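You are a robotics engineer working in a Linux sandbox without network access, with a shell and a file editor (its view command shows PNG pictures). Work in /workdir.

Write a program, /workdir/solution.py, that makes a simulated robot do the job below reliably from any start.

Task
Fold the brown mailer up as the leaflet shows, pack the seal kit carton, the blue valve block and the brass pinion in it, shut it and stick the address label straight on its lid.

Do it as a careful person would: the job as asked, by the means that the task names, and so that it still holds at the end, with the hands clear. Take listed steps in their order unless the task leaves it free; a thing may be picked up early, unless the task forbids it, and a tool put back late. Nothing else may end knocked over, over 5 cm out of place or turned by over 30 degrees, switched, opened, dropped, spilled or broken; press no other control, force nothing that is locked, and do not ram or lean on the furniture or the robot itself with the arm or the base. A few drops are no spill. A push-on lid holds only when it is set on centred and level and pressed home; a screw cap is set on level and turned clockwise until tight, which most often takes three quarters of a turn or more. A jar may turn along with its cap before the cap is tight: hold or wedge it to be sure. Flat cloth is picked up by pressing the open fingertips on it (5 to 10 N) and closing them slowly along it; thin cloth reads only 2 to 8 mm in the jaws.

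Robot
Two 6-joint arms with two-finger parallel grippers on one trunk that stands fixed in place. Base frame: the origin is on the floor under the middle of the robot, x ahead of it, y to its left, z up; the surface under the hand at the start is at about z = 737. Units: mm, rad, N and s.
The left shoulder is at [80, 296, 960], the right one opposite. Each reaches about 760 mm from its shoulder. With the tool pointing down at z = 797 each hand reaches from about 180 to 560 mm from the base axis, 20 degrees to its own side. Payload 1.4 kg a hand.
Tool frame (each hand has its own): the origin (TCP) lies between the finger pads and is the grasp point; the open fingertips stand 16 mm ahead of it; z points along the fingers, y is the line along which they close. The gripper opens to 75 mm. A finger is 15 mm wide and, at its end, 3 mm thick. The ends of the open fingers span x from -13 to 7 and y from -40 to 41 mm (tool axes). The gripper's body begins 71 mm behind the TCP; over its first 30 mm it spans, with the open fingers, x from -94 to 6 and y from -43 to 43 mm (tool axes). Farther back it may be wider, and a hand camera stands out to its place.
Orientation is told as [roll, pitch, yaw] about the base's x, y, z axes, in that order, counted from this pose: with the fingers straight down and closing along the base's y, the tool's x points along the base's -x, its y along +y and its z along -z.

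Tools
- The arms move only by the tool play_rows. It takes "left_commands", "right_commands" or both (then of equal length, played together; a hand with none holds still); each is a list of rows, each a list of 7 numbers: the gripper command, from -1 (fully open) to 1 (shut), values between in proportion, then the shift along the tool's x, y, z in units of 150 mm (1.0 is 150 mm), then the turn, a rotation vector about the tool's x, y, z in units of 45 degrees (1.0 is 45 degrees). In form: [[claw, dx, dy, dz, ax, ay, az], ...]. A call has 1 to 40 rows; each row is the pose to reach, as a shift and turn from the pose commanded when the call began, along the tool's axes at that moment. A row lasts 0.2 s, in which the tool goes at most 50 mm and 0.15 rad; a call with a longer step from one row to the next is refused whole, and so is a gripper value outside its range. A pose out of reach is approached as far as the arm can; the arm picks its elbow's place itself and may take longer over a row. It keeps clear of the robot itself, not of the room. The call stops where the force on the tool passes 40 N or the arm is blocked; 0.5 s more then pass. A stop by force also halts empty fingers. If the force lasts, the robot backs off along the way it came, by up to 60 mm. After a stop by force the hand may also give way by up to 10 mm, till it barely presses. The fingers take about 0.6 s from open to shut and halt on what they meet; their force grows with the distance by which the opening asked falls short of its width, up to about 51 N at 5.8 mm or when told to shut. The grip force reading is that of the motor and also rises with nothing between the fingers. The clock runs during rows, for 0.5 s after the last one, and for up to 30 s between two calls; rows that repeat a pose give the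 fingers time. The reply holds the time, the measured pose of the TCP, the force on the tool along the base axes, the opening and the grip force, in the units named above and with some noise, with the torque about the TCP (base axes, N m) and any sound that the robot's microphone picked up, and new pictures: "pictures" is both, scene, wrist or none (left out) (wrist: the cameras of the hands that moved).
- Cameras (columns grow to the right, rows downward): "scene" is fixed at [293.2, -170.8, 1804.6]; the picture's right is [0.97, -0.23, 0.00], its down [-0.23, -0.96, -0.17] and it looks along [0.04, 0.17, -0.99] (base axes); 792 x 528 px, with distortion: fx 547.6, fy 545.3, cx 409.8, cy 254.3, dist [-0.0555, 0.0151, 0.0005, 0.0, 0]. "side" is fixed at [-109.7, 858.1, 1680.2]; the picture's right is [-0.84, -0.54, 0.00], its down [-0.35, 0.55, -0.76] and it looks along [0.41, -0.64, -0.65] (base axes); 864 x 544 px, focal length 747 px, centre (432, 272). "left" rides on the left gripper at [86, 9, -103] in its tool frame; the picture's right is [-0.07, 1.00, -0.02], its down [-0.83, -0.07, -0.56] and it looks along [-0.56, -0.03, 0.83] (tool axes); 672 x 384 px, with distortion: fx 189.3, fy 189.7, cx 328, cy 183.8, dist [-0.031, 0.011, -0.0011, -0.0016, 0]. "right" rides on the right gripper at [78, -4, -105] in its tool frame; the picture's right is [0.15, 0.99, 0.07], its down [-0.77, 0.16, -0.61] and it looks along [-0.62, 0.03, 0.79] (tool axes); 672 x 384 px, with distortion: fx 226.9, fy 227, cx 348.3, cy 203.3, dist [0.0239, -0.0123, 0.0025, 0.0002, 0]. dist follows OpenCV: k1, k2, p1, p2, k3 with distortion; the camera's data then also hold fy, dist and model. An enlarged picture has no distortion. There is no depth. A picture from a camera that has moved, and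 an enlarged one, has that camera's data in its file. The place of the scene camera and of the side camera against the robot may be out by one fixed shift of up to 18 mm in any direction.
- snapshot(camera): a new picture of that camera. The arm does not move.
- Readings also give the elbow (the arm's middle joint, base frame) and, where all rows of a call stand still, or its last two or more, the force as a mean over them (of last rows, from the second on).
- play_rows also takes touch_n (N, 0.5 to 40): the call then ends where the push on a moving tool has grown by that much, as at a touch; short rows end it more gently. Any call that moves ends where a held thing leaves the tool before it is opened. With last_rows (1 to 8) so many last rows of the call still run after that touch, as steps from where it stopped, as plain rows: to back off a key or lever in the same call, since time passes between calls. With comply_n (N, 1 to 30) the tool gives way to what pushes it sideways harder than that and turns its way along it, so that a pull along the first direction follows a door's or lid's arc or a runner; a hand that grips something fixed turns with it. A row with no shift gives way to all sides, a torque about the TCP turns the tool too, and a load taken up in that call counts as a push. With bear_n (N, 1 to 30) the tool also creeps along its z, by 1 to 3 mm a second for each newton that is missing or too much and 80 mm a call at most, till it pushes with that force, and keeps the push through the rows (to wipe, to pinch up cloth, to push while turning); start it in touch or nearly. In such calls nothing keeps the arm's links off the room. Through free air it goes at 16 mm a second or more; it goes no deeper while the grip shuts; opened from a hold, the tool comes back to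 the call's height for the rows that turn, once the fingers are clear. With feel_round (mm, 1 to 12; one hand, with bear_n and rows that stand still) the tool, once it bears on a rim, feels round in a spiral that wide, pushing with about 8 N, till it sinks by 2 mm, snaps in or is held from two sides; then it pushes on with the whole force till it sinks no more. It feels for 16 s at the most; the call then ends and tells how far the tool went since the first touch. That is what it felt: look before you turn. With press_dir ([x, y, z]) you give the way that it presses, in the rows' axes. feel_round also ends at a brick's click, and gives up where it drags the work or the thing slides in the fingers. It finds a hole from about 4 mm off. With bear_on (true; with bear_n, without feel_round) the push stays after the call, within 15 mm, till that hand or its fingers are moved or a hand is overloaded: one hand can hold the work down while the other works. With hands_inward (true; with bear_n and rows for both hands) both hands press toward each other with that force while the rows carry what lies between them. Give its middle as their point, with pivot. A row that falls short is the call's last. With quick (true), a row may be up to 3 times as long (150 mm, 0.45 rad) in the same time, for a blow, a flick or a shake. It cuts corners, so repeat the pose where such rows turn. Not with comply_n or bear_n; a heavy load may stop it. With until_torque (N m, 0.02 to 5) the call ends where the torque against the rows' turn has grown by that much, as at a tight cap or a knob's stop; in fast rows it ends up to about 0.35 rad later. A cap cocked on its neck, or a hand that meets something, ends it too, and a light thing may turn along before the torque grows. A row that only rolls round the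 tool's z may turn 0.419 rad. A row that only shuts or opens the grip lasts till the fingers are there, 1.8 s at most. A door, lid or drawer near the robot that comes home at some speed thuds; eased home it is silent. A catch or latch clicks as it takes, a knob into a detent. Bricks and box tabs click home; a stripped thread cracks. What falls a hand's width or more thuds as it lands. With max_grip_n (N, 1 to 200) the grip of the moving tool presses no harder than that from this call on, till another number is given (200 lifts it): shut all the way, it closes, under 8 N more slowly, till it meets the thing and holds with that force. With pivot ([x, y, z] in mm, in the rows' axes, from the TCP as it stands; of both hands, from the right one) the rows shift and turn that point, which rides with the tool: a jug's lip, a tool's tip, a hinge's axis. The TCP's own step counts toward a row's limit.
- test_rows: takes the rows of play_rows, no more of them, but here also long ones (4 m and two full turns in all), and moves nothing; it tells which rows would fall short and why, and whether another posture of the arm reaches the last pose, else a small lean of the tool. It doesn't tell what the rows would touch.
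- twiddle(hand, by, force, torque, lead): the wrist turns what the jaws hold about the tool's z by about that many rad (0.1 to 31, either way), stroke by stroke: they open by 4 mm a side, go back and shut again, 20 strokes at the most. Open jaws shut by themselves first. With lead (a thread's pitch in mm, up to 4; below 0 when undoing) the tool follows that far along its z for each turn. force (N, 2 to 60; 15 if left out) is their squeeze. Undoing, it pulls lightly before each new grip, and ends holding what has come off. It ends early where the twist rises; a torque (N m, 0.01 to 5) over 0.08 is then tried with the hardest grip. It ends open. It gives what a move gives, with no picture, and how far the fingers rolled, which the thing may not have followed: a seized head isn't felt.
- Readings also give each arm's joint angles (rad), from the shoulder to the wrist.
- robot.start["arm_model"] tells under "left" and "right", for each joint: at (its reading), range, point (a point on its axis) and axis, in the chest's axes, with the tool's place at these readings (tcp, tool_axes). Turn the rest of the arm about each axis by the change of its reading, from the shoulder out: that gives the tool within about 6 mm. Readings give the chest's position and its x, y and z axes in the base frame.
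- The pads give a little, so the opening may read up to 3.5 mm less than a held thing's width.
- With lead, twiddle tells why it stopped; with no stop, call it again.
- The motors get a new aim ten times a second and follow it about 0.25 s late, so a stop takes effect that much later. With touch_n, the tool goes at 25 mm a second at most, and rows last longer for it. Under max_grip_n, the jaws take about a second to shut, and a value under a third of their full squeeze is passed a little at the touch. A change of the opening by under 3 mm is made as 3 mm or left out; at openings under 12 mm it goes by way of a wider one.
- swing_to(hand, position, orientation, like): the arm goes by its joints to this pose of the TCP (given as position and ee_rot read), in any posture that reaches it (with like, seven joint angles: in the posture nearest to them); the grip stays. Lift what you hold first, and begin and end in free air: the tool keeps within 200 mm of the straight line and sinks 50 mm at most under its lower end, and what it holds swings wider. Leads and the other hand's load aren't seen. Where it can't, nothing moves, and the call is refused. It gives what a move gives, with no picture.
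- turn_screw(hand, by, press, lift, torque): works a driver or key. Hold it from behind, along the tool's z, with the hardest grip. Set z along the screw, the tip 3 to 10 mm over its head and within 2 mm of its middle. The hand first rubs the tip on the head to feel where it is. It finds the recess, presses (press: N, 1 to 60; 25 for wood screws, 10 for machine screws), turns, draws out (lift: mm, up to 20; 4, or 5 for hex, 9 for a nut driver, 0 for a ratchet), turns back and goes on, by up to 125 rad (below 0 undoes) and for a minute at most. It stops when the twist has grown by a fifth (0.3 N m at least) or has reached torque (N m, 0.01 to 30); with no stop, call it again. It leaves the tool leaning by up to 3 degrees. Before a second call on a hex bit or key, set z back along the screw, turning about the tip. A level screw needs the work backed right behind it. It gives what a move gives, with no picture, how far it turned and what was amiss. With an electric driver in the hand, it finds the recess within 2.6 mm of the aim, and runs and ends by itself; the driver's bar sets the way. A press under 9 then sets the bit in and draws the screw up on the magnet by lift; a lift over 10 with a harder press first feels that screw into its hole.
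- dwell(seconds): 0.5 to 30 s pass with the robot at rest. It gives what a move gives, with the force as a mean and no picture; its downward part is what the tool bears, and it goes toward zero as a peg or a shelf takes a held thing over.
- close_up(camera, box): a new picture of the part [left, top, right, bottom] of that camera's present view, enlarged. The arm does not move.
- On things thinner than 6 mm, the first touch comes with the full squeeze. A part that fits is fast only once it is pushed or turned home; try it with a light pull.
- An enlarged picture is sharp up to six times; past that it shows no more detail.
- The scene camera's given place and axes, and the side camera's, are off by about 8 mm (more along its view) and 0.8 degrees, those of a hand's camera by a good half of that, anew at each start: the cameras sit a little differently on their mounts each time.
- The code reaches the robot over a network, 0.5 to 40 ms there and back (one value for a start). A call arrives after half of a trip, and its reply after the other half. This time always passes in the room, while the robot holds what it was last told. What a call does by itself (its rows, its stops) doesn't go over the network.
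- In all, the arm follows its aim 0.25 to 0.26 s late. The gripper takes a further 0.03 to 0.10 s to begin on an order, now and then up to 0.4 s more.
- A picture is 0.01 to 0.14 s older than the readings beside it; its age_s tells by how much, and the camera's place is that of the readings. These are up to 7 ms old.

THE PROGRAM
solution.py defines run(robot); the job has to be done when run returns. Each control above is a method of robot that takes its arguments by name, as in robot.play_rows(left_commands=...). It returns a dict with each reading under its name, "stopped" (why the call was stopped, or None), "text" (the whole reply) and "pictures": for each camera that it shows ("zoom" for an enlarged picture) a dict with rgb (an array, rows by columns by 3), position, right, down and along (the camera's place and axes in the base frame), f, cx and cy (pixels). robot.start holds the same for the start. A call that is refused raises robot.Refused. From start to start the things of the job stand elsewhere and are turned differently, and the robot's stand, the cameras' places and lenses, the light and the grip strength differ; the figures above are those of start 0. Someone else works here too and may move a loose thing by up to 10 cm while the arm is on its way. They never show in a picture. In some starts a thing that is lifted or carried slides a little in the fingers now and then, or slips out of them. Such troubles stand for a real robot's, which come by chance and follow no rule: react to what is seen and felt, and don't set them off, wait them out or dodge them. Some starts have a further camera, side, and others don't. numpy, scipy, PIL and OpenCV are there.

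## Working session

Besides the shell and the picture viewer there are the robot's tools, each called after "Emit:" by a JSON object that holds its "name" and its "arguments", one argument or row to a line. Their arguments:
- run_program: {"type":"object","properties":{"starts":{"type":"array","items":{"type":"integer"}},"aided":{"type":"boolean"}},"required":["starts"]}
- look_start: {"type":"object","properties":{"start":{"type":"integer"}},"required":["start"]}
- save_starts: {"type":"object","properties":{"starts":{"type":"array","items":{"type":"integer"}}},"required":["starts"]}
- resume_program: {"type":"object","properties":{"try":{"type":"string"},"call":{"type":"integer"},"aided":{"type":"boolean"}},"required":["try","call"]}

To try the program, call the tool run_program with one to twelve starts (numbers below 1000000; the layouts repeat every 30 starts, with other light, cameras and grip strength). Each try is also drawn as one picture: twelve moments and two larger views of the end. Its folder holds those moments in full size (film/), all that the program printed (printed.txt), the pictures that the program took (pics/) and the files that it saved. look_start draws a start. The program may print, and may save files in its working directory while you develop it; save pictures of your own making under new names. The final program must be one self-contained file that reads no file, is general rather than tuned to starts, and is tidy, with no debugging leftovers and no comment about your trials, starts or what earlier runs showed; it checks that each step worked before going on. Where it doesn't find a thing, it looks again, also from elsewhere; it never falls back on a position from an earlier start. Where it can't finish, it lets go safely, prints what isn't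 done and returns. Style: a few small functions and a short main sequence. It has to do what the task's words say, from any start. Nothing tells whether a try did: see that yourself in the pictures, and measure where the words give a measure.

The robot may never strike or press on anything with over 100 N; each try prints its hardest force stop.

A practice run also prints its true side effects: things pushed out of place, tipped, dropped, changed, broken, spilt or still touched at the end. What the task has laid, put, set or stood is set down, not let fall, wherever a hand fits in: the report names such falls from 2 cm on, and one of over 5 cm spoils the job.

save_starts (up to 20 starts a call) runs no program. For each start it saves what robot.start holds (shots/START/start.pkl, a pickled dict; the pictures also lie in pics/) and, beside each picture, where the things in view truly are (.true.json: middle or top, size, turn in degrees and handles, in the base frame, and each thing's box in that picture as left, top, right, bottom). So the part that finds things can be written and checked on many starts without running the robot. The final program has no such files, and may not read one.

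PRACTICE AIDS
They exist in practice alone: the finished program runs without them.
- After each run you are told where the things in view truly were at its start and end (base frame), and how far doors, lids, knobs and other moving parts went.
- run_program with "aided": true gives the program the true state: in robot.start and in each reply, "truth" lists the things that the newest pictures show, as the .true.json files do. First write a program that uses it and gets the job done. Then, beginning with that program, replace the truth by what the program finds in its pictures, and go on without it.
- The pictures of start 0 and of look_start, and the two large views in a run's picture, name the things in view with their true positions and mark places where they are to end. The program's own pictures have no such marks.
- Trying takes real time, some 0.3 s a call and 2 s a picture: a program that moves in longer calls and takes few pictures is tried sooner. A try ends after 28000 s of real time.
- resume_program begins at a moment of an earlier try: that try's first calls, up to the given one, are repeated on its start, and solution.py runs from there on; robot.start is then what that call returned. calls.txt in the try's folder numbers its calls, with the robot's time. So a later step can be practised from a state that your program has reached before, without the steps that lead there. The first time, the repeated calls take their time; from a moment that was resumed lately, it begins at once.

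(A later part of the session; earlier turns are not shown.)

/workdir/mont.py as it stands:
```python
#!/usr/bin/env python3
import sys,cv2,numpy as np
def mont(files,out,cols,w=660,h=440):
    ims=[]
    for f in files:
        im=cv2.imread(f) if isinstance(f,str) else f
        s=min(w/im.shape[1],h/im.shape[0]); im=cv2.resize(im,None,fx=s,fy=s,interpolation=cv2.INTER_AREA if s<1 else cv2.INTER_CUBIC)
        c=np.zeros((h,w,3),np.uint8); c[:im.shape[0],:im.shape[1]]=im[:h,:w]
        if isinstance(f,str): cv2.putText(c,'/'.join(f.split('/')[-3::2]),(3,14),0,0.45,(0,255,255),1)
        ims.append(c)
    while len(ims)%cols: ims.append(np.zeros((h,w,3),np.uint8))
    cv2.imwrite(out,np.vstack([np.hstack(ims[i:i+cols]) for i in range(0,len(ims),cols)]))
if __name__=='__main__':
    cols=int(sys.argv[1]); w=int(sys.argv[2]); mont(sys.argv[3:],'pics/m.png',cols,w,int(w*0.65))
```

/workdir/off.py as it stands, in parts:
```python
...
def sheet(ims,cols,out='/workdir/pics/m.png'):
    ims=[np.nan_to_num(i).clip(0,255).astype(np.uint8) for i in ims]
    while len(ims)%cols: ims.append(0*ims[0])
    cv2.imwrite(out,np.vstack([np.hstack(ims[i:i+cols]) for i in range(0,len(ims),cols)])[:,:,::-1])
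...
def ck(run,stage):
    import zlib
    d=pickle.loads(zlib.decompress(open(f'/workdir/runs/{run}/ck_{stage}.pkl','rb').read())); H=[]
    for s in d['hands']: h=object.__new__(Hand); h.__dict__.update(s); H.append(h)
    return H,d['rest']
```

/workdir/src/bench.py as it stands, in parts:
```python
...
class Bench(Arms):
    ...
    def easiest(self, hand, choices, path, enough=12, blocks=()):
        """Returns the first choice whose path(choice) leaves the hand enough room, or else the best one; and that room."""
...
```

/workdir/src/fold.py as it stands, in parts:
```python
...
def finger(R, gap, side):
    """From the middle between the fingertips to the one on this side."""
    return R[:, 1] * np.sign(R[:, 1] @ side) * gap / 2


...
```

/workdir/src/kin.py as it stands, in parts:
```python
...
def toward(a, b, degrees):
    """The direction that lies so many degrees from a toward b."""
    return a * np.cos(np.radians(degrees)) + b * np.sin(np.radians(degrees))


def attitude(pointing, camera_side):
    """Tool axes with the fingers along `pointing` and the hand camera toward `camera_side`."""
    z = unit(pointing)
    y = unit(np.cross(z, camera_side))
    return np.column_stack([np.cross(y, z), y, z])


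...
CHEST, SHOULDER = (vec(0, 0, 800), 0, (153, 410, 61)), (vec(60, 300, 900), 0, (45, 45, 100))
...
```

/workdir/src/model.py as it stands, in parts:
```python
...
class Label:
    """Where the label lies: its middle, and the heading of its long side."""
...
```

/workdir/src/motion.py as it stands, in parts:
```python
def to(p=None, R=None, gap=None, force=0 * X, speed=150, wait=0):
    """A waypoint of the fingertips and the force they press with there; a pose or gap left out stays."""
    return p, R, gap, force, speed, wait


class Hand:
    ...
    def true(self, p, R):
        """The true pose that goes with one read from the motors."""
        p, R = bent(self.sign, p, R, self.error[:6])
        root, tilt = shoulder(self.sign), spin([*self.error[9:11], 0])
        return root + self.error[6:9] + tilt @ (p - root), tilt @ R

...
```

```bash
cd /workdir && ./lg 074_start61 bend earL 170 | head -24; ./lg 074_start67 bend earL 170 | head -12;  ./lg 074_start81 bend earL 170 | head -22; ./lg 074_start72 bend earL 170 | head -16; ./lg 074_start71 bend earL 170 | head -16
```

```text
#### 074_start61
== bend call 123
 loc k9 0.79 [371. -29. 11.] err [0.2 -0.1 0.2] F=7
[hold] 192 l=(25,-36,-3 e 0,-7,6 w0 F-1.2,-0.2,-16.6 N19)
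[edge] 197 l=(20,-36,-5 e 5,-7,8 w0 F-5.5,0.0,-16.1 N16) r=(-109,-83,2 e -1,3,-1 w51 F7.2,0.9,-4.4 N12)
[lift] 199 r=(-78,-82,55 e 3,2,6 w50 F3.9,-0.4,0.9 N11) FW=58
[80] 200 l=(22,-37,-4 e 3,-6,7 w0 F-3.4,-0.1,-16.3 N19) r=(-61,-82,61 e -5,-6,-5 w20 F4.4,-0.3,-1.1 N4) FW=84
[95] 202 r=(-42,-83,61 e -10,-5,-4 w20 F4.7,-0.8,-0.1 N2) FW=103
[110] 203 l=(20,-36,-4 e 5,-7,7 w0 F-4.8,-0.3,-16.6 N18) r=(-33,-83,59 e -6,-5,-5 w20 F6.0,-0.3,-3.7 N9) FW=112
NOTE 4 4 stopped in row 4 (left hand): the force on the tool passed its limit at 40 N (the readings are from after the stop); the commanded pose is now the mea
RETRY Failed('stopped in row 4 (left hand): the force on the tool passed its limit at 40 N (the readings are from after the stop); the c carry_out:1520 bend_front:996
[exc] 204 l=(24,-43,4 e 0,0,0 w0 F0.0,0.0,0.0 N1) r=(-32,-81,57 e 0,0,0 w20 F0.0,0.0,0.0 N4) box=405,-23,737,15,0 FW=83

 loc k10 0.73 [416. -14. 17.] err [0.1 0.2 0.6] F=9
[drag] 225 l=(-23,151,-0 e -3,-4,3 w0 F-3.6,0,-6.5 N7) r=(-70,-134,-0 e 1,4,3 w0 F-2.4,0.7,-6.8 N8) box=390,-20,737,14,0 FW=59
[drag] 226 l=(-25,150,-0 e -5,-10,3 w0 F-4.3,-1.2,-7.4 N9) r=(-70,-132,-0 e 3,11,3 w0 F-2.3,1.8,-7.5 N8)
 loc k11 0.74 [382. -19. 14.] err [0.8 -0.8 0.7] F=9
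[hold] 244 l=(24,-36,-3 e 1,-7,6 w0 F-1.2,-0.6,-16.8 N17) r=(-497,-414,219 e -0,2,1 w14 F-0.1,0.2,0.6 N2)
[edge] 250 l=(19,-36,-5 e 6,-7,8 w0 F-5.5,0.1,-16.1 N18) r=(-65,-69,19 e -46,-11,-15 w50 F1.8,0.2,-1.8 N1)
[lift] 251 r=(-50,-77,53 e -20,-3,-1 w51 F1.5,-0.3,0.3 N5) FW=80
[edge] 255 r=(-108,-83,3 e -3,3,-1 w51 F6.8,0.7,-5.3 N12) FW=14
[lift] 256 r=(-53,-77,61 e -22,-3,-1 w50 F0.9,-0.2,0.6 N6) FW=79
[edge] 260 r=(-79,-74,12 e -32,-6,-11 w51 F4.6,0.5,-3.6 N7) FW=47
[lift] 261 r=(-50,-77,52 e -20,-3,0 w50 F1.0,-0.4,1.2 N4) FW=79
#### 074_start67
== bend call 131
 loc k9 0.87 [353. -21. -19.] err [0.1 0.1 -0. ] F=8
[hold] 208 r=(23,37,-3 e 2,6,6 w0 F0.4,1.4,-17.4 N15)
[edge] 213 l=(-110,83,3 e -1,-3,-1 w50 F6.5,-0.4,-3.2 N12) r=(18,36,-4 e 7,7,7 w0 F-3.8,0.5,-16.8 N18)
[lift] 214 l=(-79,82,55 e 3,-2,6 w50 F4.3,0.2,0.0 N10) FW=57
[80] 216 l=(-62,81,60 e -3,7,-4 w20 F3.9,0.4,-0.3 N3) r=(20,37,-4 e 5,6,7 w0 F-1.8,0.9,-17.0 N17) FW=84
[95] 217 l=(-43,82,61 e -8,6,-4 w20 F4.6,1.1,0.4 N4) r=(18,36,-5 e 7,7,8 w0 F-3.1,0.6,-16.8 N16) FW=102
[110] 218 l=(-35,83,59 e -3,5,-5 w20 F6.2,0.4,-3.6 N9) FW=111
NOTE 4 4 stopped in row 4 (right hand): the force on the tool passed its limit at 40 N (the readings are from after the stop); the commanded pose is now the me
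RETRY Failed('stopped in row 4 (right hand): the force on the tool passed its limit at 40 N (the readings are from after the stop); the carry_out:1520 bend_front:996
[exc] 220 l=(-35,80,56 e 0,0,0 w20 F0.0,0.0,0.0 N4) r=(25,43,5 e 0,0,0 w0 F0.0,0.0,0.0 N1) box=377,-25,734,-21,0 FW=94
#### 074_start81
== bend call 118
 loc k9 0.84 [319. 80. -21.] err [-0.4 -0.4 0.2] F=7
[drag] 194 l=(16,124,1 e 2,-6,2 w0 F1.9,-3.4,-7.4 N7) r=(57,-166,0 e 1,4,3 w0 F1.5,-1.9,-6.2 N9) box=327,68,736,-19,0
[drag] 195 l=(18,120,1 e 1,-11,2 w0 F1.9,-4.2,-7.7 N9) r=(58,-167,0 e 1,16,3 w0 F1.6,-0.4,-8.6 N10) box=327,65,736,-19,0
 loc k10 0.93 [320. 62. -20.] err [-0.3 -0.5 -0.6] F=6
[hold] 213 l=(-462,345,222 e 0,-2,1 w14 F-0.1,-0.1,0.6 N1) r=(23,35,-5 e 2,8,8 w0 F0.1,1.2,-16.8 N17)
[edge] 219 l=(-111,81,2 e 0,-1,-1 w50 F7.2,0,-4.6 N8) r=(17,35,-6 e 8,8,9 w0 F-3.9,0.1,-15.9 N16) FW=5
[lift] 220 l=(-82,81,56 e 5,-1,6 w50 F4.2,0.1,1.6 N8) FW=55
[80] 222 l=(-63,81,61 e -3,7,-5 w20 F4.1,0.7,-1.8 N5) FW=83
[95] 223 l=(-43,81,61 e -9,7,-5 w20 F4.8,1.7,-0.5 N7) FW=102
[110] 224 l=(-32,81,59 e -7,7,-5 w20 F5.6,1.3,-3.3 N12) FW=114 LOW=-2
NOTE 3 4 stopped in row 3 (right hand): the force on the tool passed its limit at 40 N (the readings are from after the stop); the commanded pose is now the me
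RETRY Failed('stopped in row 3 (right hand): the force on the tool passed its limit at 40 N (the readings are from after the stop); the carry_out:1520 bend_front:996
[exc] 226 l=(-34,79,58 e 0,0,0 w20 F0.0,0.0,0.0 N2) r=(26,46,7 e 0,0,0 w0 F0.0,0.0,0.0 N3) box=343,56,736,-22,0 FW=92 LOW=0

 loc k11 0.76 [342. 49. -25.] err [-0.3 -0.8 0.3] F=10
[hold] 242 l=(-516,302,223 e -0,-1,0 w34 F0.0,-0.1,0.2 N2) r=(23,35,-5 e 2,8,8 w0 F0.2,0.9,-16.4 N18) box=349,53,736,-25,0 FW=59
[edge] 248 l=(-109,80,3 e -2,-0,-1 w51 F6.6,0,-3.8 N14) r=(17,35,-6 e 8,8,9 w0 F-3.7,-0.2,-15.5 N16) FW=12
[lift] 250 l=(-53,78,61 e -22,2,-1 w50 F0.8,0.0,1.9 N5) FW=79
[edge] 253 l=(-109,81,3 e -1,-1,-1 w51 F6.6,-0.1,-4.9 N6) FW=10
[lift] 254 l=(-53,78,63 e -22,2,-1 w50 F0.8,0.2,1.5 N4) FW=79
#### 074_start72
== bend call 101
 loc k7 0.85 [363. 22. -11.] err [0.1 0.2 -0. ] F=6
[hold] 155 r=(23,37,-1 e 2,6,4 w0 F0.1,1.0,-18.1 N18)
[edge] 160 l=(-110,81,4 e -0,-1,-1 w51 F7.6,-0.4,-4.9 N13) r=(17,38,-3 e 8,5,6 w0 F-4.1,0.3,-17.4 N18)
[lift] 162 l=(-82,81,55 e 6,-1,7 w51 F4.7,0.7,1.1 N6) r=(19,38,-2 e 6,5,5 w0 F-2.9,0.7,-17.8 N19) FW=54
[80] 163 l=(-60,81,63 e -6,7,-7 w20 F4.7,-0.1,-2.5 N3) FW=86
[95] 164 l=(-43,82,63 e -9,6,-6 w20 F5.5,0.6,-1.3 N8) FW=103
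[110] 166 l=(-31,81,60 e -7,7,-6 w20 F5.8,0.5,-3.4 N8) FW=115 LOW=-2 LWT=2
[125] 167 l=(-18,81,51 e -8,7,-4 w20 F3.4,1.4,-2.1 N4) FW=131 LFE=0 LOW=0
[140] 169 l=(-12,83,46 e -4,5,-8 w20 F4.6,-1.2,-8.2 N10) FW=138 LFE=-5 RFE=-6
[152] 170 l=(-8,83,40 e -2,5,-12 w20 F4.7,-2.0,-11.2 N14) FW=145 LFE=-21 RFE=-20
[156] 171 l=(-5,84,37 e -3,4,-11 w20 F6.6,-2.2,-15.4 N18) FW=148 LFE=-30 RFE=-30
[158] 172 l=(-3,84,32 e -4,4,-9 w20 F7.4,-1.4,-17.6 N18) FW=153 LFE=-47 RFE=-47
[over] 175 l=(-3,81,33 e -4,7,-9 w20 F1.5,-0.6,-5.0 N6) r=(23,37,-2 e 2,6,5 w0 F0.2,1.0,-18.4 N17) LFE=-56 RFE=-56
 loc k8 0.90 [364. 21. -11.] err [-0.1 -0.3 -0.3] F=82
#### 074_start71
== bend call 120
 loc k8 0.88 [396. 21. -8.] err [0.3 0.1 -0.2] F=7
[hold] 188 l=(24,-1,-1 e 1,-4,4 w0 F0.5,-0.9,-17.4 N16)
[edge] 192 l=(19,-3,-2 e 6,-2,5 w0 F-3.8,-0.2,-16.9 N16) r=(-110,-42,-1 e -1,0,-0 w51 F6.5,0.4,-3.3 N8) FW=3
[lift] 194 l=(21,-3,-1 e 4,-2,4 w0 F-2.9,-0.3,-17.1 N18) r=(-86,-42,50 e 10,0,12 w51 F5.7,-1.7,1.4 N7) FW=48
[80] 195 r=(-60,-42,62 e -6,-8,-5 w21 F3.6,-0.8,0.4 N4) FW=84
[95] 196 r=(-42,-43,62 e -9,-7,-5 w21 F4.0,-1.7,0.9 N5) FW=101
[110] 198 r=(-33,-44,59 e -6,-6,-5 w21 F4.9,-1.2,-2.1 N12) FW=111
[125] 199 r=(-20,-44,52 e -7,-6,-5 w21 F3.7,-0.9,-3.1 N6) FW=126 LFE=1
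[140] 200 r=(-12,-44,45 e -3,-6,-7 w21 F3.0,0.4,-6.1 N7) FW=136 LFE=-1 RFE=-2
[152] 202 l=(23,-1,-2 e 2,-4,5 w0 F-0.7,-0.6,-17.3 N19) r=(-10,-44,41 e 0,-6,-12 w21 F3.6,2.4,-10.4 N12) FW=140 LFE=-11 RFE=-10
[156] 202 r=(-6,-45,37 e -2,-5,-11 w21 F5.2,2.3,-14.5 N14) FW=145 LFE=-22 RFE=-21
[158] 203 l=(21,-2,-2 e 4,-3,5 w0 F-3.1,-0.1,-17.0 N18) r=(-4,-46,33 e -4,-4,-10 w21 F6.2,1.5,-17.7 N18) FW=149 LFE=-32 RFE=-32
[over] 207 l=(24,-0,-1 e 1,-5,4 w0 F0.1,-0.5,-17.4 N17) r=(-6,-43,36 e -1,-7,-12 w20 F1.8,2.0,-6.3 N7)
 loc k9 0.85 [397. 20. -8.] err [0.1 -0.1 0.1] F=85
```

```bash
cd /workdir && for d in runs/07[234]_*; do echo "$d $(awk '/^== bend/{f=1} /^== earL/{f=0} f' $d/log.txt | grep -E '^\[(hold|110)\]|^NOTE' | head -3 | sed -E 's/[lr]=\(-[45][0-9][0-9][^)]*\)//; s/stopped in.*/STOP/' | cut -c1-100 | tr '\n' ' ')"; done; grep -n -B2 -A6 'call 13[3-9]\|^13[3-9]' runs/074_start61/calls.txt | cut -c1-200 | head -14
```

```text
runs/072_start10 [hold] 197 l=(-43,229,171 e 3,1,-1 w0 F-0.0,0.1,-0.0 N3) r=(23,1,-3 e 2,4,6 w0 F0.4,0.6,-17.2 N17) b [110] 206 l=(-34,44,60 e -4,6,-6 w21 F5.6,-0.0,-3.5 N10) FW=110 
runs/073_start62 
runs/073_start63 [hold] 166 l=(23,-2,-3 e 2,-3,6 w0 F0.3,-0.3,-16.6 N16) [110] 176 r=(-30,-43,60 e -8,-7,-6 w20 F4.9,-0.5,-2.4 N8) FW=113 LOW=-2 
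runs/073_start64 [hold] 230 l=(22,-0,-3 e 3,-5,6 w0 F-0.2,-0.5,-17.1 N15) [110] 240 r=(-33,-45,59 e -6,-5,-5 w20 F5.3,-0.4,-2.4 N8) FW=113 LOW=-2 
runs/073_start65 [hold] 224 l=(24,-2,-3 e 1,-3,6 w0 F-0.2,-0.2,-16.9 N18) [110] 234 r=(-32,-44,59 e -6,-6,-5 w21 F5.3,-0.6,-2.6 N7) FW=112 LOW=-2 
runs/073_start66 [hold] 188 l=(22,-38,-0 e 3,-5,3 w0 F-0.8,-0.3,-18.6 N20) [110] 199 r=(-33,-81,60 e -5,-7,-6 w20 F6.0,-0.3,-3.6 N13) FW=112 
runs/073_start67 [hold] 205 r=(24,38,-3 e 1,5,6 w0 F0.4,0.8,-16.9 N17) [110] 216 l=(-34,83,59 e -4,5,-5 w20 F6.2,0.2,-3.7 N10) FW=110 
runs/073_start68 
runs/073_start69 [hold] 174 l=(23,-0,-5 e 2,-5,8 w0 F1.3,-0.5,-16.2 N13) [110] 185 r=(-29,-44,59 e -9,-6,-5 w20 F5.0,-0.7,-2.0 N12) FW=112 
runs/073_start70 [hold] 224 l=(23,1,-6 e 2,-6,9 w0 F0.4,-0.4,-16.7 N17) [110] 235 r=(-30,-44,59 e -9,-6,-5 w20 F4.9,-0.9,-2.1 N8) FW=114 ROW=-2 
runs/073_start76 
runs/073_start81 
runs/073_start84 [hold] 390 l=(25,-37,-1 e 0,-6,4 w0 F0.1,-1.6,-17.8 N15)  [110] 402 r=(-30,-82,58 e -8,-6,-5 w21 F5.0,-0.9,-1.7 N11) FW=114 LOW=-2 
runs/074_start61 [hold] 192 l=(25,-36,-3 e 0,-7,6 w0 F-1.2,-0.2,-16.6 N19) [110] 203 l=(20,-36,-4 e 5,-7,7 w0 F-4.8,-0.3,-16.6 N18) r=(-33,-83,59 e -6,-5,-5 w20 F6.0,-0.3,-3.7 NOTE 4 4 STOP 
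runs/074_start62 
runs/074_start66 [hold] 195 l=(23,-36,-1 e 2,-7,4 w0 F-0.9,-0.6,-18.9 N19) [110] 205 r=(-33,-81,60 e -5,-7,-6 w20 F5.8,-0.4,-3.3 N13) FW=112 
runs/074_start67 [hold] 208 r=(23,37,-3 e 2,6,6 w0 F0.4,1.4,-17.4 N15) [110] 218 l=(-35,83,59 e -3,5,-5 w20 F6.2,0.4,-3.6 N9) FW=111 NOTE 4 4 STOP 
runs/074_start68 [hold] 220 l=(25,0,-0 e -0,-5,3 w0 F0.2,-0.9,-18.9 N18) [110] 230 r=(-33,-43,60 e -6,-7,-6 w21 F5.1,-0.9,-2.5 N14) FW=110 
runs/074_start69 [hold] 153 l=(23,-1,-4 e 2,-4,7 w0 F1.5,-0.3,-16.4 N15) [110] 164 r=(-31,-43,60 e -7,-7,-6 w20 F5.0,-1.0,-2.1 N6) FW=112 
runs/074_start70 [hold] 187 l=(23,1,-5 e 2,-6,8 w0 F0.3,-0.4,-16.8 N17) [110] 197 r=(-31,-45,59 e -7,-5,-5 w20 F5.0,-0.8,-2.3 N8) FW=114 ROW=-2 
runs/074_start71 [hold] 188 l=(24,-1,-1 e 1,-4,4 w0 F0.5,-0.9,-17.4 N16) [110] 198 r=(-33,-44,59 e -6,-6,-5 w21 F4.9,-1.2,-2.1 N12) FW=111 
runs/074_start72 [hold] 155 r=(23,37,-1 e 2,6,4 w0 F0.1,1.0,-18.1 N18) [110] 166 l=(-31,81,60 e -7,7,-6 w20 F5.8,0.5,-3.4 N8) FW=115 LOW=-2 LWT=2 
runs/074_start73 [hold] 154 l=(24,-1,-2 e 1,-4,5 w0 F0.8,-0.7,-17.1 N16) [110] 164 l=(19,-1,-3 e 6,-4,6 w0 F-2.9,-0.2,-16.9 N15) r=(-33,-43,59 e -5,-7,-5 w21 F5.1,-0.8,-2.3  
runs/074_start76 [hold] 224 l=(26,0,2 e -1,-5,1 w0 F-0.2,-2.0,-18.9 N20) r=(-618,-583,211 e 1,1,-0 w14 F0.2,0.0,-0.1  [110] 236 r=(-37,-44,58 e -2,-6,-4 w20 F5.6,-0.7,-2.2 N16) FW=108 
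runs/074_start81 [hold] 213  r=(23,35,-5 e 2,8,8 w0 F0.1,1.2,-16.8 N17) [110] 224 l=(-32,81,59 e -7,7,-5 w20 F5.6,1.3,-3.3 N12) FW=114 LOW=-2 NOTE 3 4 STOP 
131-131 200.0 s play_rows
132-132 201.5 s play_rows
133:133 202.9 s play_rows
134:134 204.2 s play_rows
135:135 204.2 s close_up
136:136 206.8 s play_rows
137:137 208.1 s play_rows
138:138 210.7 s play_rows
139:139 211.6 s play_rows
140-140 213.8 s swing_to
141-141 215.9 s swing_to
142-142 216.0 s close_up
143-143 218.3 s swing_to
144-144 220.4 s swing_to
```

```bash
cd /workdir && cat off.py; for n in 66 69 70 71 72 73; do ./lg 074_start$n label end 150 | grep -E '^(####|grip| label|\[start|\[peeled)' | head -5; done
```

```text
"""offline helpers"""
import pickle,glob,json,sys,os
for n in 'kin motion model vision bench find fold pack shut label'.split():
    if os.path.exists(f'/workdir/src/{n}.py'): exec(compile(open(f'/workdir/src/{n}.py').read(),n,'exec'))
np.set_printoptions(precision=1,suppress=True,linewidth=200)
log=print
def truth(n):
    T={}
    for f in glob.glob(f'/workdir/shots/{n%30}/pics/*.true.json'):
        for t in json.load(open(f))['things']: T[t['name']]=t
    return T
def scenes():
    for d in sorted(glob.glob('/workdir/runs/063*/d.pkl')):
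        n=int(d.split('start')[1].split('/')[0]); yield f'p{n}',pickle.load(open(d,'rb'))['pic'],truth(n)
    for n in sorted(map(int,os.listdir("/workdir/shots"))): yield f's{n}',pickle.load(open(f'/workdir/shots/{n}/start.pkl','rb'))['pictures']['scene'],truth(n)
def sheet(ims,cols,out='/workdir/pics/m.png'):
    ims=[np.nan_to_num(i).clip(0,255).astype(np.uint8) for i in ims]
    while len(ims)%cols: ims.append(0*ims[0])
    cv2.imwrite(out,np.vstack([np.hstack(ims[i:i+cols]) for i in range(0,len(ims),cols)])[:,:,::-1])
def kept(f):
    d=pickle.load(open(f,'rb')); vs=[]
    for data,side,reading in d['views']:
        h=None
        if side:
            h=object.__new__(Hand); h.side=side; h.sign=1 if side=='left' else -1; h.error=d['err'][side]; h.reading=reading
        vs.append(View(data,h.error if h else d['se'],h))
    b=object.__new__(Mailer); b.__dict__.update(d['box'][1]); d['box']=b; d['views']=vs
    return d
def gauged(d,name):
    t=d['truth'][name]; T,E=Mailer(*d['gauge'][0]),Mailer(*d['gauge'][1]); return E(T.local(np.array(t['centre']))),t['yaw']+E.pose[3]-T.pose[3]
def ck(run,stage):
    import zlib
    d=pickle.loads(zlib.decompress(open(f'/workdir/runs/{run}/ck_{stage}.pkl','rb').read())); H=[]
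    for s in d['hands']: h=object.__new__(Hand); h.__dict__.update(s); H.append(h)
    return H,d['rest']
#### 074_start66
 label 0.74 n1 [247. -403.] -17 err [1.5 4.9] 2
 label 1.00 n0 [247. -405.] -18 err [1.8 3.2] 0
grip (75, -1)
 label 0.74 n1 [246. -403.] -14 err [0.7 4.9] 5
#### 074_start69
 label 0.78 n1 [669. -188.] 47 err [-2.8 3. ] 2
 label 1.00 n0 [670. -189.] 45 err [-2.4 1.2] 0
grip (75, 1)
 label 0.78 n1 [669. -188.] 47 err [-2.8 3. ] 2
#### 074_start70
 label 0.77 n1 [615. -381.] 18 err [-1.2 3.4] 1
 label 1.00 n0 [614. -383.] 17 err [-1.8 1.7] -0
grip (70, 1)
[start] 609 l=(-245,646,218 e -1,-2,0 w14 F-0.2,-0.1,0.1 N2) r=(36,-420,71 e 2,-0,-2 w59 F0.4,0,-0.7 N4)
#### 074_start71
 label 0.77 n1 [557. -420.] 6 err [0.9 3.3] 2
 label 1.00 n0 [556. -420.] 4 err [-0.5 2.4] -0
grip (75, -1)
[start] 610 l=(-385,578,223 e -1,-2,1 w24 F-0.3,-0.2,0.7 N1) r=(62,-430,72 e -1,2,-3 w70 F0.1,0.0,-0.6 N2)
#### 074_start72
 label 0.77 n1 [467. -327.] 6 err [-1.3 1.2] 1
 label 1.00 n0 [467. -327.] 5 err [-0.7 0.7] -0
grip (75, 1)
[start] 594 l=(-348,643,219 e -1,-1,2 w14 F0,0,1.1 N2) r=(-39,-285,70 e -1,2,-3 w70 F0.6,0.2,-1.6 N4)
#### 074_start73
 label 0.71 n1 [689. -184.] 40 err [-3.5 2.9] -0
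 label 1.00 n0 [689. -186.] 39 err [-3.4 1.4] -1
grip (65, 1)
 label 0.71 n1 [689. -184.] 40 err [-3.5 2.9] -0
```

```bash
cd /workdir && cat > t6.py <<'E'
from off import *
def state(*a): pass
H,rest=ck('074_start69','label')
B=object.__new__(Bench); h=H[1]; h.error[:]=0
def peeling(label, pitch, side, lean):
    way = toward(X, Y, label.pose[3]); down=toward(way, -Z, pitch); left=np.cross(Z, way)
    R, wide = attitude(toward(down,left,lean), side * toward(left,-down,lean)), min(20 / np.cos(np.radians(pitch)), 70)
    def lifting(angle, reach, gap, wait=0):
        return to(label.pose[:3] - 14 * way + reach * toward(-way, Z, angle) + 14 * down + finger(R, gap, way), R, gap, speed=150, wait=0)
    start, shut = lifting(0, 48, wide), lifting(40, 34, 0, 1)
    return [to(start[0] - 20 * down + 65 * Z, R, wide), to(start[0] - 20 * down), start,
            lifting(0, 32, wide), lifting(36, 31, wide, 0.4), shut,
            to(shut[0] + 112 * (way + toward(-way, Z, pitch)))]
L=set()
for n in sorted(map(int,os.listdir('shots'))):
    for f in glob.glob(f'shots/{n}/pics/*scene*.true.json'):
        for t in json.load(open(f))['things']:
            if t['name']=='address label': L.add((n%30,*np.round(t['centre'][:2]),round(t['yaw']+90)))
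L|={(6,246,-403,-18),(9,687,-192,45),(13,695,-192,40)}
pickle.dump(sorted(L),open('labels.pkl','wb'))
for n,x,y,hd in sorted(L):
    label=Label(x,y,812,hd); B.blocks=[CHEST,SHOULDER]
    r={(p,s,l):B.easiest(h,[0],lambda _:peeling(label,p,s,l))[1] for p in (30,45,60,75) for s in (1,-1) for l in (-40,-20,0,20,40)}
    b0=max((k for k in r if k[2]==0),key=r.get); b=sorted(r,key=r.get)[::-1][:3]
    print(n,int(x),int(y),hd,'|',b0,round(r[b0]),'|',*(f'{k}{r[k]:.0f}' for k in b))
E
python3 t6.py
```

```text
0 371 -345 6 | (75, 1, 0) 36 | (60, 1, 20)36 (75, 1, 0)36 (75, -1, -40)35
1 404 -449 4 | (60, 1, 0) 42 | (75, 1, -20)42 (60, 1, 0)42 (75, 1, -40)34
2 367 -453 29 | (60, 1, 0) 26 | (75, 1, -20)34 (60, 1, 0)26 (75, 1, 0)26
3 455 -440 -1 | (60, 1, 0) 46 | (60, 1, 0)46 (45, 1, 20)42 (60, 1, 20)39
4 542 -454 -50 | (45, -1, 0) 54 | (45, -1, 0)54 (60, -1, 20)50 (60, -1, 40)48
5 471 -389 12 | (60, 1, 0) 50 | (60, 1, 0)50 (75, 1, -40)43 (45, 1, 20)41
6 246 -403 -18 | (75, 1, 0) -5 | (75, 1, -40)-1 (75, -1, -40)-1 (75, 1, -20)-3
6 247 -403 -18 | (75, 1, 0) -5 | (75, 1, -40)-0 (75, -1, -40)-1 (75, 1, -20)-2
7 365 -475 -24 | (75, 1, 0) 35 | (60, -1, -40)38 (75, -1, -20)36 (75, 1, 0)35
8 633 -50 -17 | (30, -1, 0) 19 | (30, -1, 20)53 (45, -1, 40)50 (30, -1, 40)41
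9 687 -192 45 | (30, 1, 0) 24 | (30, 1, -20)50 (45, 1, -40)45 (30, 1, -40)42
10 619 -384 17 | (30, 1, 0) 51 | (30, 1, 0)51 (45, 1, -20)49 (45, 1, -40)45
11 557 -424 4 | (45, 1, 0) 49 | (45, 1, 0)49 (45, 1, 20)45 (60, 1, -20)44
12 471 -331 5 | (60, 1, 0) 39 | (60, 1, 20)48 (60, -1, -40)42 (60, 1, 0)39
13 695 -192 40 | (30, 1, 0) 28 | (30, 1, -20)47 (30, 1, -40)42 (45, 1, -40)40
14 494 -359 38 | (45, 1, 0) 46 | (60, 1, -20)49 (45, 1, 0)46 (75, 1, -40)44
15 349 -419 19 | (75, 1, 0) 31 | (75, 1, 0)31 (75, 1, -20)30 (60, 1, 0)26
16 348 -360 27 | (75, 1, 0) 33 | (75, 1, 0)33 (60, 1, 20)27 (75, 1, -20)26
17 443 -427 -11 | (60, 1, 0) 37 | (60, 1, 20)48 (60, -1, -40)41 (60, 1, 0)37
18 443 -501 -42 | (60, -1, 0) 47 | (60, -1, 0)47 (45, -1, -20)45 (60, -1, -20)42
19 385 -507 19 | (60, 1, 0) 35 | (75, 1, -20)46 (60, 1, 0)35 (60, 1, -20)34
20 426 -537 2 | (60, 1, 0) 46 | (60, 1, 0)46 (75, 1, -40)45 (45, 1, 0)43
21 359 -210 6 | (75, -1, 0) 35 | (75, 1, 40)36 (75, -1, 0)35 (75, 1, 20)31
22 533 -412 2 | (60, 1, 0) 46 | (60, 1, 0)46 (45, 1, 20)46 (45, 1, 0)44
23 338 -362 -37 | (75, -1, 0) 32 | (75, -1, 0)32 (60, -1, -20)30 (75, -1, -20)23
24 339 -269 -6 | (75, -1, 0) 29 | (75, 1, 40)31 (75, -1, 0)29 (75, -1, -20)29
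25 424 -456 1 | (60, 1, 0) 44 | (60, 1, 0)44 (75, 1, -40)40 (75, 1, -20)40
26 463 -495 -24 | (60, 1, 0) 35 | (60, 1, 20)44 (60, -1, -40)40 (60, -1, -20)40
27 273 -517 4 | (75, 1, 0) 26 | (75, 1, 0)26 (60, 1, 0)19 (60, 1, 20)19
28 338 -347 -13 | (75, -1, 0) 27 | (75, -1, -20)33 (60, -1, -40)32 (75, 1, 40)29
29 477 -460 -39 | (60, -1, 0) 52 | (60, -1, 0)52 (45, -1, -20)43 (60, -1, 20)42
```

```bash
cd /workdir && ls runs/074_start68 | head -40 | tr '\n' ' '; ./mont.py 2 700 runs/074_start62/pics/00[0-3]*scene.png 2>/dev/null; ls runs/074_start68/pics | head -5; python3 - <<'E'
from off import *
ims=[]
for n in 62,68,76,81:
    f=sorted(glob.glob(f'runs/074_start{n}/pics/*scene.png'))[0]
    ims.append(cv2.resize(cv2.imread(f)[:,:,::-1],(700,466)))
sheet(ims,2)
E
```

```text
calls.txt ck_bearR.pkl ck_bend.pkl ck_earL.pkl ck_earR.pkl ck_front.pkl ck_layout.pkl ck_setup.pkl ck_survey.pkl film film.png k01.pkl k02.pkl k03.pkl k04.pkl k05.pkl k06.pkl k07.pkl k08.pkl k09.pkl k10.pkl k11.pkl k12.pkl k13.pkl k14.pkl k15.pkl k16.pkl k17.pkl k18.pkl k19.pkl k20.pkl k21.pkl k22.pkl k23.pkl k24.pkl k25.pkl k26.pkl k27.pkl k28.pkl k29.pkl 000_left.json
000_left.png
000_right.json
000_right.png
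000_scene.json
```

View /workdir/pics/m.png

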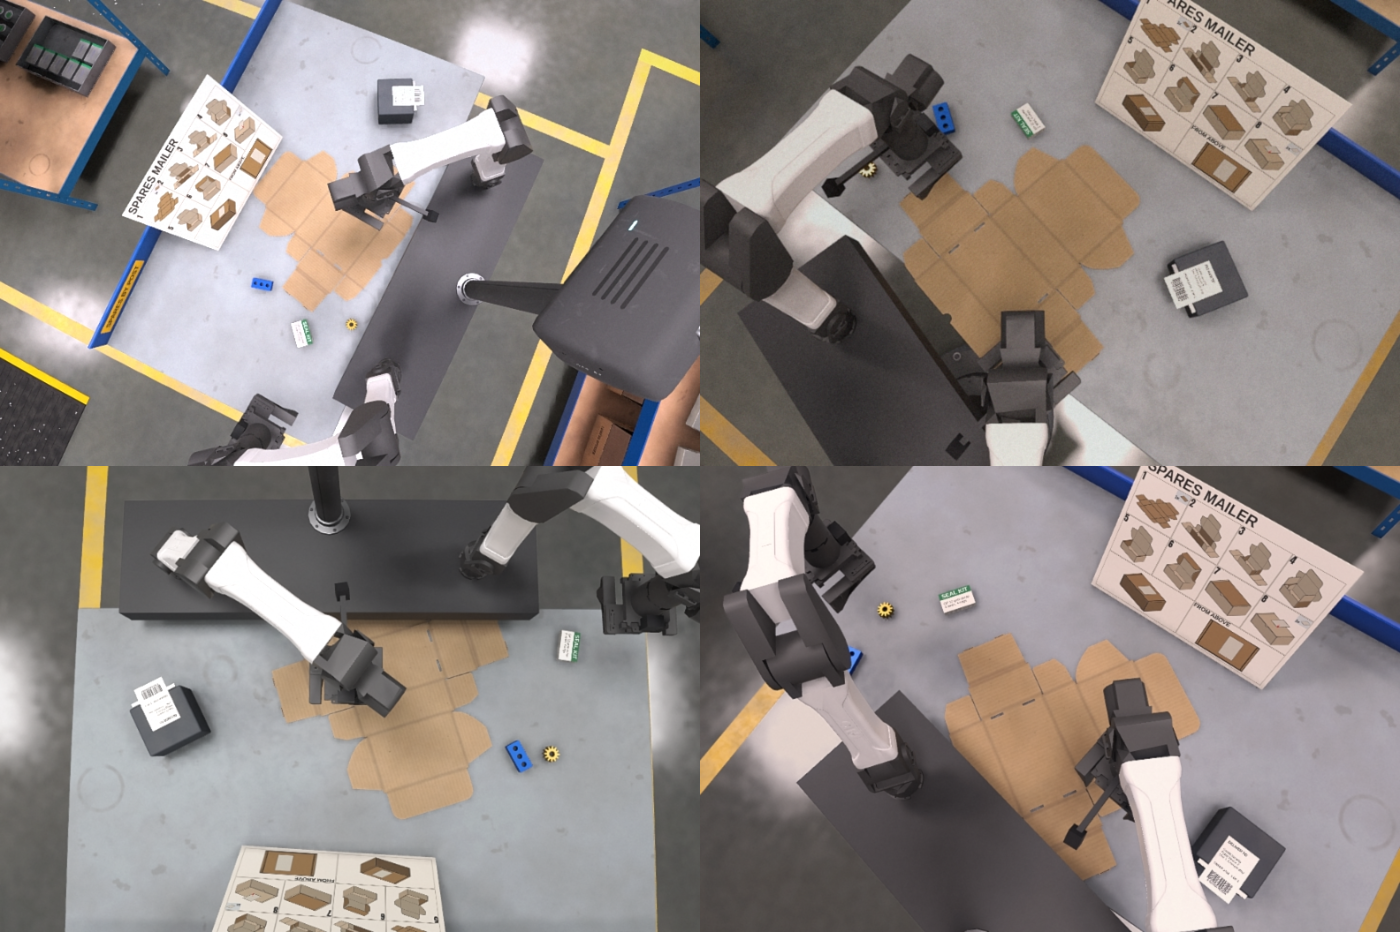

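```bash
cd /workdir && ./lg 074_start76 bearR rollR 175 | grep -vE '^\[(85|110|130|148|edge|hold)\]' | head -64
```

```text
#### 074_start76
== bearR call 207
 loc k18 0.90 [374. 223. 20.] err [-0.7 0.1 -0.6] F=84 LFE=86 RFE=85
NOTE 8 17 stopped in row 8 (left hand): the force on the tool passed its limit at 40 N (the readings are from after the stop); the commanded pose is now the mea
RETRY Failed('stopped in row 8 (left hand): the force on the tool passed its limit at 40 N (the readings are from after the stop); the c carry_out:1517 make_room:874 drag:899
[exc] 334 l=(-38,110,4 e 0,0,0 w0 F0.0,0.0,0.0 N2) r=(-93,-163,1 e 0,0,0 w0 F0.0,0.0,0.0 N4) box=344,202,749,21,0 FW=75 RFE=86

 loc k19 0.94 [336. 203. 22.] err [-0.2 0.7 -0.5] F=79 LFE=86 RFE=85
[drag] 357 l=(-21,-18,4 e -2,-20,-1 w0 F-1.9,-5.6,-9.7 N17) r=(-157,-296,-0 e 10,4,3 w0 F-1.4,-1.1,-7.6 N6) box=321,71,749,2,0 FW=78 LFE=88 RFE=57
[drag] 358 l=(-21,-23,3 e 3,-34,-0 w0 F-1.9,-6.9,-10.1 N15) r=(-156,-296,-1 e 30,12,4 w0 F0.8,-0.4,-12.0 N12) box=321,69,749,2,0
 loc k20 0.92 [315. 70. 2.] err [-1.2 1.7 -0.4] F=74 LFE=87 RFE=85
[drag] 379 l=(11,126,3 e 0,-1,-0 w0 F0.0,-3.1,-8.1 N7) r=(7,-161,-0 e -2,3,3 w0 F-2.7,-0.9,-6.4 N7) box=309,59,749,-3,0 FW=73
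[drag] 380 l=(11,126,3 e -0,-3,-0 w0 F0.0,-3.2,-8.3 N8) r=(6,-160,-1 e -4,9,4 w0 F-3.0,0.0,-7.1 N9)
 loc k21 0.92 [303. 59. -3.] err [-0.4 0.9 -0.1] F=74 LFE=87 RFE=85
[lift] 404 r=(90,-103,49 e -0,4,4 w71 F-0.1,5.7,-3.1 N7) RBE=53
[160] 409 r=(89,-53,21 e 1,-0,-1 w16 F0.0,0.4,-1.7 N5) RBE=154
 loc k22 0.92 [303. 60. -3.] err [-1.3 1.1 0. ] F=74 LFE=88 RFE=84 RBE=85
 stray 25
== bearL call 262
 loc k23 0.92 [303. 60. -3.] err [-1.2 1.1 0. ] F=74 LFE=88 RFE=84 RBE=85
[lift] 428 l=(90,109,48 e -0,-10,5 w70 F-0.3,-7.1,-2.5 N8) LBE=46
[160] 432 l=(90,53,24 e 0,1,-4 w17 F0.2,-0.8,-3.4 N6) LBE=155
 loc k24 0.92 [303. 60. -3.] err [-1.2 1.2 0. ] F=74 LFE=88 LBE=86 RFE=84 RBE=85
 stray 25
== rollL call 277
 loc k25 0.93 [303. 60. -3.] err [-1.2 1.2 0. ] F=74 LFE=88 LBE=86 RFE=84 RBE=85
[pinch] 447 l=(104,107,41 e 0,-0,-2 w2 F-0.1,-0.1,-6.6 N5) LBE=88
[46] 449 l=(63,107,54 e 2,-0,1 w2 F2.8,0.1,-7.9 N7) BW=45
[pinch] 454 r=(66,-106,56 e -1,-1,-1 w2 F0.1,0.3,-6.3 N8) RBE=88
[ahead] 456 l=(57,104,54 e 9,2,1 w2 F7.4,-0.5,-13.8 N13) r=(56,-109,56 e 10,2,-1 w2 F1.0,-0.2,-6.2 N9) box=355,55,749,-4,0 BW=43
[91] 462 l=(-39,230,172 e -1,0,-2 w30 F0.4,-0.1,-0.7 N2) r=(23,-105,40 e 5,-1,-1 w2 F3.8,0.8,-9.2 N9) box=362,55,749,0,0 BW=89 RBE=91
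[tip] 463 r=(22,-109,40 e 6,-1,-1 w2 F4.6,1.8,-10.5 N8) box=362,55,757,0,4 ROW=4
[lift] 469 l=(-4,202,80 e 4,3,3 w50 F0.2,-3.6,0.9 N4) r=(26,-110,40 e 2,0,-1 w2 F2.3,4.4,-8.6 N9) box=363,46,757,2,4 LBE=86 LIW=13 LOW=10 LWT=13 RBE=94
[tip] 470 l=(-4,193,82 e 4,12,1 w50 F-0.1,-1.5,0.9 N2) r=(26,-109,39 e 2,2,-0 w2 F1.3,0.3,-7.3 N10) box=363,46,749,2,0 LIW=10 LOW=24 LWT=11 ROW=1
[level] 475 l=(12,52,82 e -2,7,-4 w0 F0.1,0.5,-2.9 N5) box=361,46,749,3,0 LBE=90 LFE=96 LIW=48 LOW=90 LWT=45
[in] 481 l=(54,80,62 e -29,17,-40 w35 F11.3,-1.3,-22.3 N26) r=(30,-115,39 e -2,9,-0 w2 F0,1.1,-5.9 N7) box=382,45,749,-6,0 LFE=90 LIW=107 LWT=17 RBE=88
[sq] 482 l=(55,83,64 e -27,22,-32 w33 F4.3,1.3,-10.0 N12) LIW=109
NOTE 9 16 stopped in row 9 (left hand): the held thing left the tool; the commanded pose is now the measured one
[tip] 488 l=(-38,228,172 e -2,2,-2 w29 F-0.1,0.1,-0.2 N3) r=(29,-116,39 e -1,5,-0 w2 F0.7,1.8,-7.3 N8) box=378,47,755,-4,3 FW=75 LBE=87 LIW=61 LOW=52 LWT=24 ROW=3
[lift] 494 l=(-4,182,82 e 4,20,-1 w50 F0.1,0.5,1.0 N7)
[tip] 495 r=(26,-97,40 e 2,-10,-1 w2 F0.4,-1.8,-5.2 N6) box=358,59,753,5,2 ROW=2
[level] 500 l=(-1,62,68 e 11,-3,10 w0 F-0.3,0.1,1.0 N4) box=359,59,751,4,1
NOTE 23 23 stopped in row 23 (left hand): the held thing left the tool; the commanded pose is now the measured one
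[in] 507 l=(16,103,16 e 9,-6,6 w28 F0.6,-0.3,-1.7 N2) r=(32,-114,39 e -4,8,-0 w2 F-1.4,0.7,-4.8 N8) box=374,40,749,0,0 LBE=64 LFE=88 LIW=48 LOW=5 LWT=19 ROW=0
[sq] 508 l=(9,105,17 e 19,-0,15 w2 F0.5,1.0,4.5 N4) r=(28,-105,39 e 0,-1,-0 w2 F-0.1,0,-5.9 N7) box=370,52,749,0,0 LBE=86 LFE=85 LOW=17 RBE=91
[tip] 513 l=(-41,230,167 e 1,0,3 w30 F-1.2,0.2,1.9 N2) r=(28,-110,39 e -0,-0,0 w2 F0.1,0.8,-6.4 N8) box=369,52,756,0,4 FW=81 ROW=4
[lift] 519 l=(-6,183,80 e 6,19,0 w50 F0.1,0.6,1.6 N3) LFE=77 LOW=45
[tip] 520 r=(26,-97,40 e 2,-9,-1 w2 F0.1,-1.8,-5.1 N6) box=358,59,752,5,2 LIW=53 LOW=40 ROW=2
[level] 525 l=(-2,62,66 e 12,-3,12 w0 F-0.7,0.5,1.8 N3) box=360,59,750,4,1 FW=79 LIW=60 LOW=28
[in] 530 l=(16,101,16 e 9,-4,6 w28 F1.0,-0.1,-1.9 N3) r=(31,-113,39 e -3,7,-0 w2 F-1.2,0.7,-5.0 N6) box=376,43,749,-2,0 LBE=76 LIW=54 LOW=8 LWT=21 RBE=92 ROW=0
[sq] 532 l=(11,106,18 e 17,-1,14 w2 F-0.6,0.7,5.7 N4) r=(29,-106,39 e -1,-0,-0 w2 F-0.4,-0.1,-5.5 N6) box=373,51,750,-1,0 LBE=86 LFE=85 LOW=18
RETRY Failed('the fingers are 30 mm apart on the rolled wall') carry_out:1520 first_side:1133 finish_side:1122 pinches:661
[exc] 535 l=(-41,229,167 e 1,1,3 w30 F-1.6,-0.1,2.4 N3) FW=81

 loc k26 0.38 [365. 53. -2.] err [-0.7 0.9 -0.6] F=81 LFE=88 LBE=85 RFE=84 RBE=86
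 loc k27 0.37 [364. 53. -1.] err [-0.9 0.9 -0.5] F=81 LFE=88 LBE=86 RFE=84 RBE=86
 loc k28 0.38 [364. 53. -1.] err [-0.9 0.9 -0.5] F=81 LFE=88 LBE=86 RFE=84 RBE=85
RETRY Failed('the mailer is not to be seen as it should be') carry_out:1516 locate:607
[exc] 547 l=(-386,464,212 e -1,-0,-0 w44 F-0.1,-0.2,-0.1 N2) r=(-332,-614,211 e 0,-1,0 w16 F0.2,-0.1,0.3 N6) box=370,52,749,-1,0 BW=38 LFE=81 RBE=84

 loc k29 0.39 [364. 52. -2.] err [-0.7 0.8 -0.6] F=81 LFE=88 LBE=85 RFE=84 RBE=86
 loc k30 0.37 [364. 52. -1.] err [-0.8 0.9 -0.5] F=81 LFE=88 LBE=86 RFE=84 RBE=86
 loc k31 0.39 [364. 52. -1.] err [-0.8 0.8 -0.6] F=81 LFE=88 LBE=86 RFE=84 RBE=85
EXC Failed('the mailer is not to be seen as it should be') carry_out:1516 locate:607
```

```bash
cd /workdir && ./lg 074_start68 layout bearL 150 | grep -E '^(==| loc|RETRY)' | cut -c1-60 | head -40;  ./lg 074_start81 survey bend 170 | grep -E 'label|^==|loc|NOTE'
```

```text
== layout call 38
 loc k5 0.94 [356. 209. 4.] err [0. 0.2 -0. ]
 loc k6 0.94 [372. 152. 13.] err [0.2 1. -0. ]
 loc k7 0.93 [377. 144. 14.] err [0.5 1.1 -0. ]
== front call 127
 loc k9 0.95 [377. 146. 14.] err [-0. 0.1 -0. ]
 loc k10 0.91 [377. 146. 14.] err [-0.9 -0. -0. ] F=10
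== bend call 142
 loc k11 0.92 [377. 146. 14.] err [-0.9 -0. -0. ] F=8
 loc k12 0.86 [378. 147. 14.] err [-0.4 0.4 0.2] F=84
== earL call 162
 loc k13 0.87 [378. 147. 14.] err [-0.2 0.5 0.2] F=84
 loc k14 0.88 [379. 146. 14.] err [-0.5 0.2 -0.7] F=84 LFE=8
== earR call 177
 loc k15 0.89 [380. 146. 14.] err [-0.4 0.1 -0.7] F=84 LFE=8
 loc k16 0.90 [382. 149. 15.] err [-0.2 0.3 -0.7] F=84 LFE=8
== bearR call 192
 loc k17 0.91 [382. 148. 15.] err [-0.2 0.2 -0.7] F=84 LFE=8
 loc k18 0.09 [323. 59. 11.] err [57.8 -0.4 15.7] F=84 LFE=8
 loc k19 0.80 [265. 61. -5.] err [-0.8 1.3 -0.3] F=79 LFE=86
 loc k20 0.04 [342. 49. 16.] err [98.7 19.3 13.2] F=79 LFE=8
 loc k21 0.81 [244. 31. 2.] err [0.4 1.1 -0.3] F=90 LFE=86 R
 loc k22 0.08 [309. 59. 17.] err [59.2 9.6 15. ] F=90 LFE=86
 loc k23 0.79 [250. 51. 2.] err [0.3 1.5 -0.2] F=86 LFE=86 R
 loc k24 0.04 [345. 63. 18.] err [98.5 20.5 13.4] F=87 LFE=8
 loc k25 0.83 [247. 44. 4.] err [0.6 1.5 -0.2] F=91 LFE=86 R
 loc k26 0.04 [345. 63. 17.] err [97.4 18.3 13.6] F=90 LFE=8
 loc k27 0.83 [248. 46. 4.] err [0.5 1.2 0.2] F=89 LFE=85 RF
 loc k28 0.05 [343. 66. 17.] err [96.8 19. 13.1] F=89 LFE=85
 loc k29 0.82 [247. 49. 4.] err [0.1 1.3 -0.5] F=91 LFE=85 R
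RETRY Failed('the mailer does not slide to where there is ro
 loc k30 0.81 [247. 49. 4.] err [-0.4 1.5 0.2] F=90 LFE=85 R
 loc k31 0.07 [306. 52. 18.] err [59.6 10.6 15.1] F=89 LFE=8
 loc k32 0.81 [247. 42. 3.] err [0.5 0.8 -0.1] F=89 LFE=85 R
 loc k33 0.04 [344. 63. 17.] err [97.3 19.1 12.7] F=90 LFE=8
 loc k34 0.83 [247. 45. 4.] err [0.4 1.2 -0.2] F=91 LFE=85 R
 loc k35 0.04 [343. 63. 18.] err [96.6 19.7 13.3] F=90 LFE=8
 loc k36 0.81 [247. 45. 4.] err [0.4 1.6 -0.2] F=91 LFE=85 R
 loc k37 0.08 [306. 56. 19.] err [58.8 15.3 14.5] F=93 LFE=8
 loc k38 0.82 [248. 42. 4.] err [0.2 1.3 -0.2] F=90 LFE=85 R
== survey call 0
 label 0.79 n1 [349. -211.] 8 err [-1.4 2. ] 2
 label 1.00 n0 [349. -211.] 6 err [-1.5 1.8] 0
 block 0.73 n1 [122. 594.] 28 err [2.1 -7.7] 7
== setup call 38
== layout call 38
 block 0.72 n-1 [120. 598.] 21 err [-0.9 -3.2] 0
aside block [450. 440. 735.7] 88.0
[down] 75 l=(85,302,3 e 2,1,-2 w31 F0.8,0.9,-2.3 N2) block=86,306,8,41,0
 block 0.78 n1 [449. 441.] 17 err [-0.7 -1.7] -3
 loc k3 0.76 [258. 189. -21.] err [-0.1 -0. 0. ]
NOTE 9 9 right hand : row 9 (row 9: the arm would meet the robot's body; short by 12.0 mm and 0.035 rad)
 loc k4 0.88 [310. 86. -22.] err [-0.5 0.4 0.3]
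 loc k5 0.89 [319. 81. -21.] err [0.2 0.4 0.2]
== front call 103
 loc k7 0.93 [319. 80. -21.] err [-0. -0.1 0. ]
 loc k8 0.83 [319. 80. -21.] err [-0.4 -0.4 0.2] F=10
== bend call 118
```

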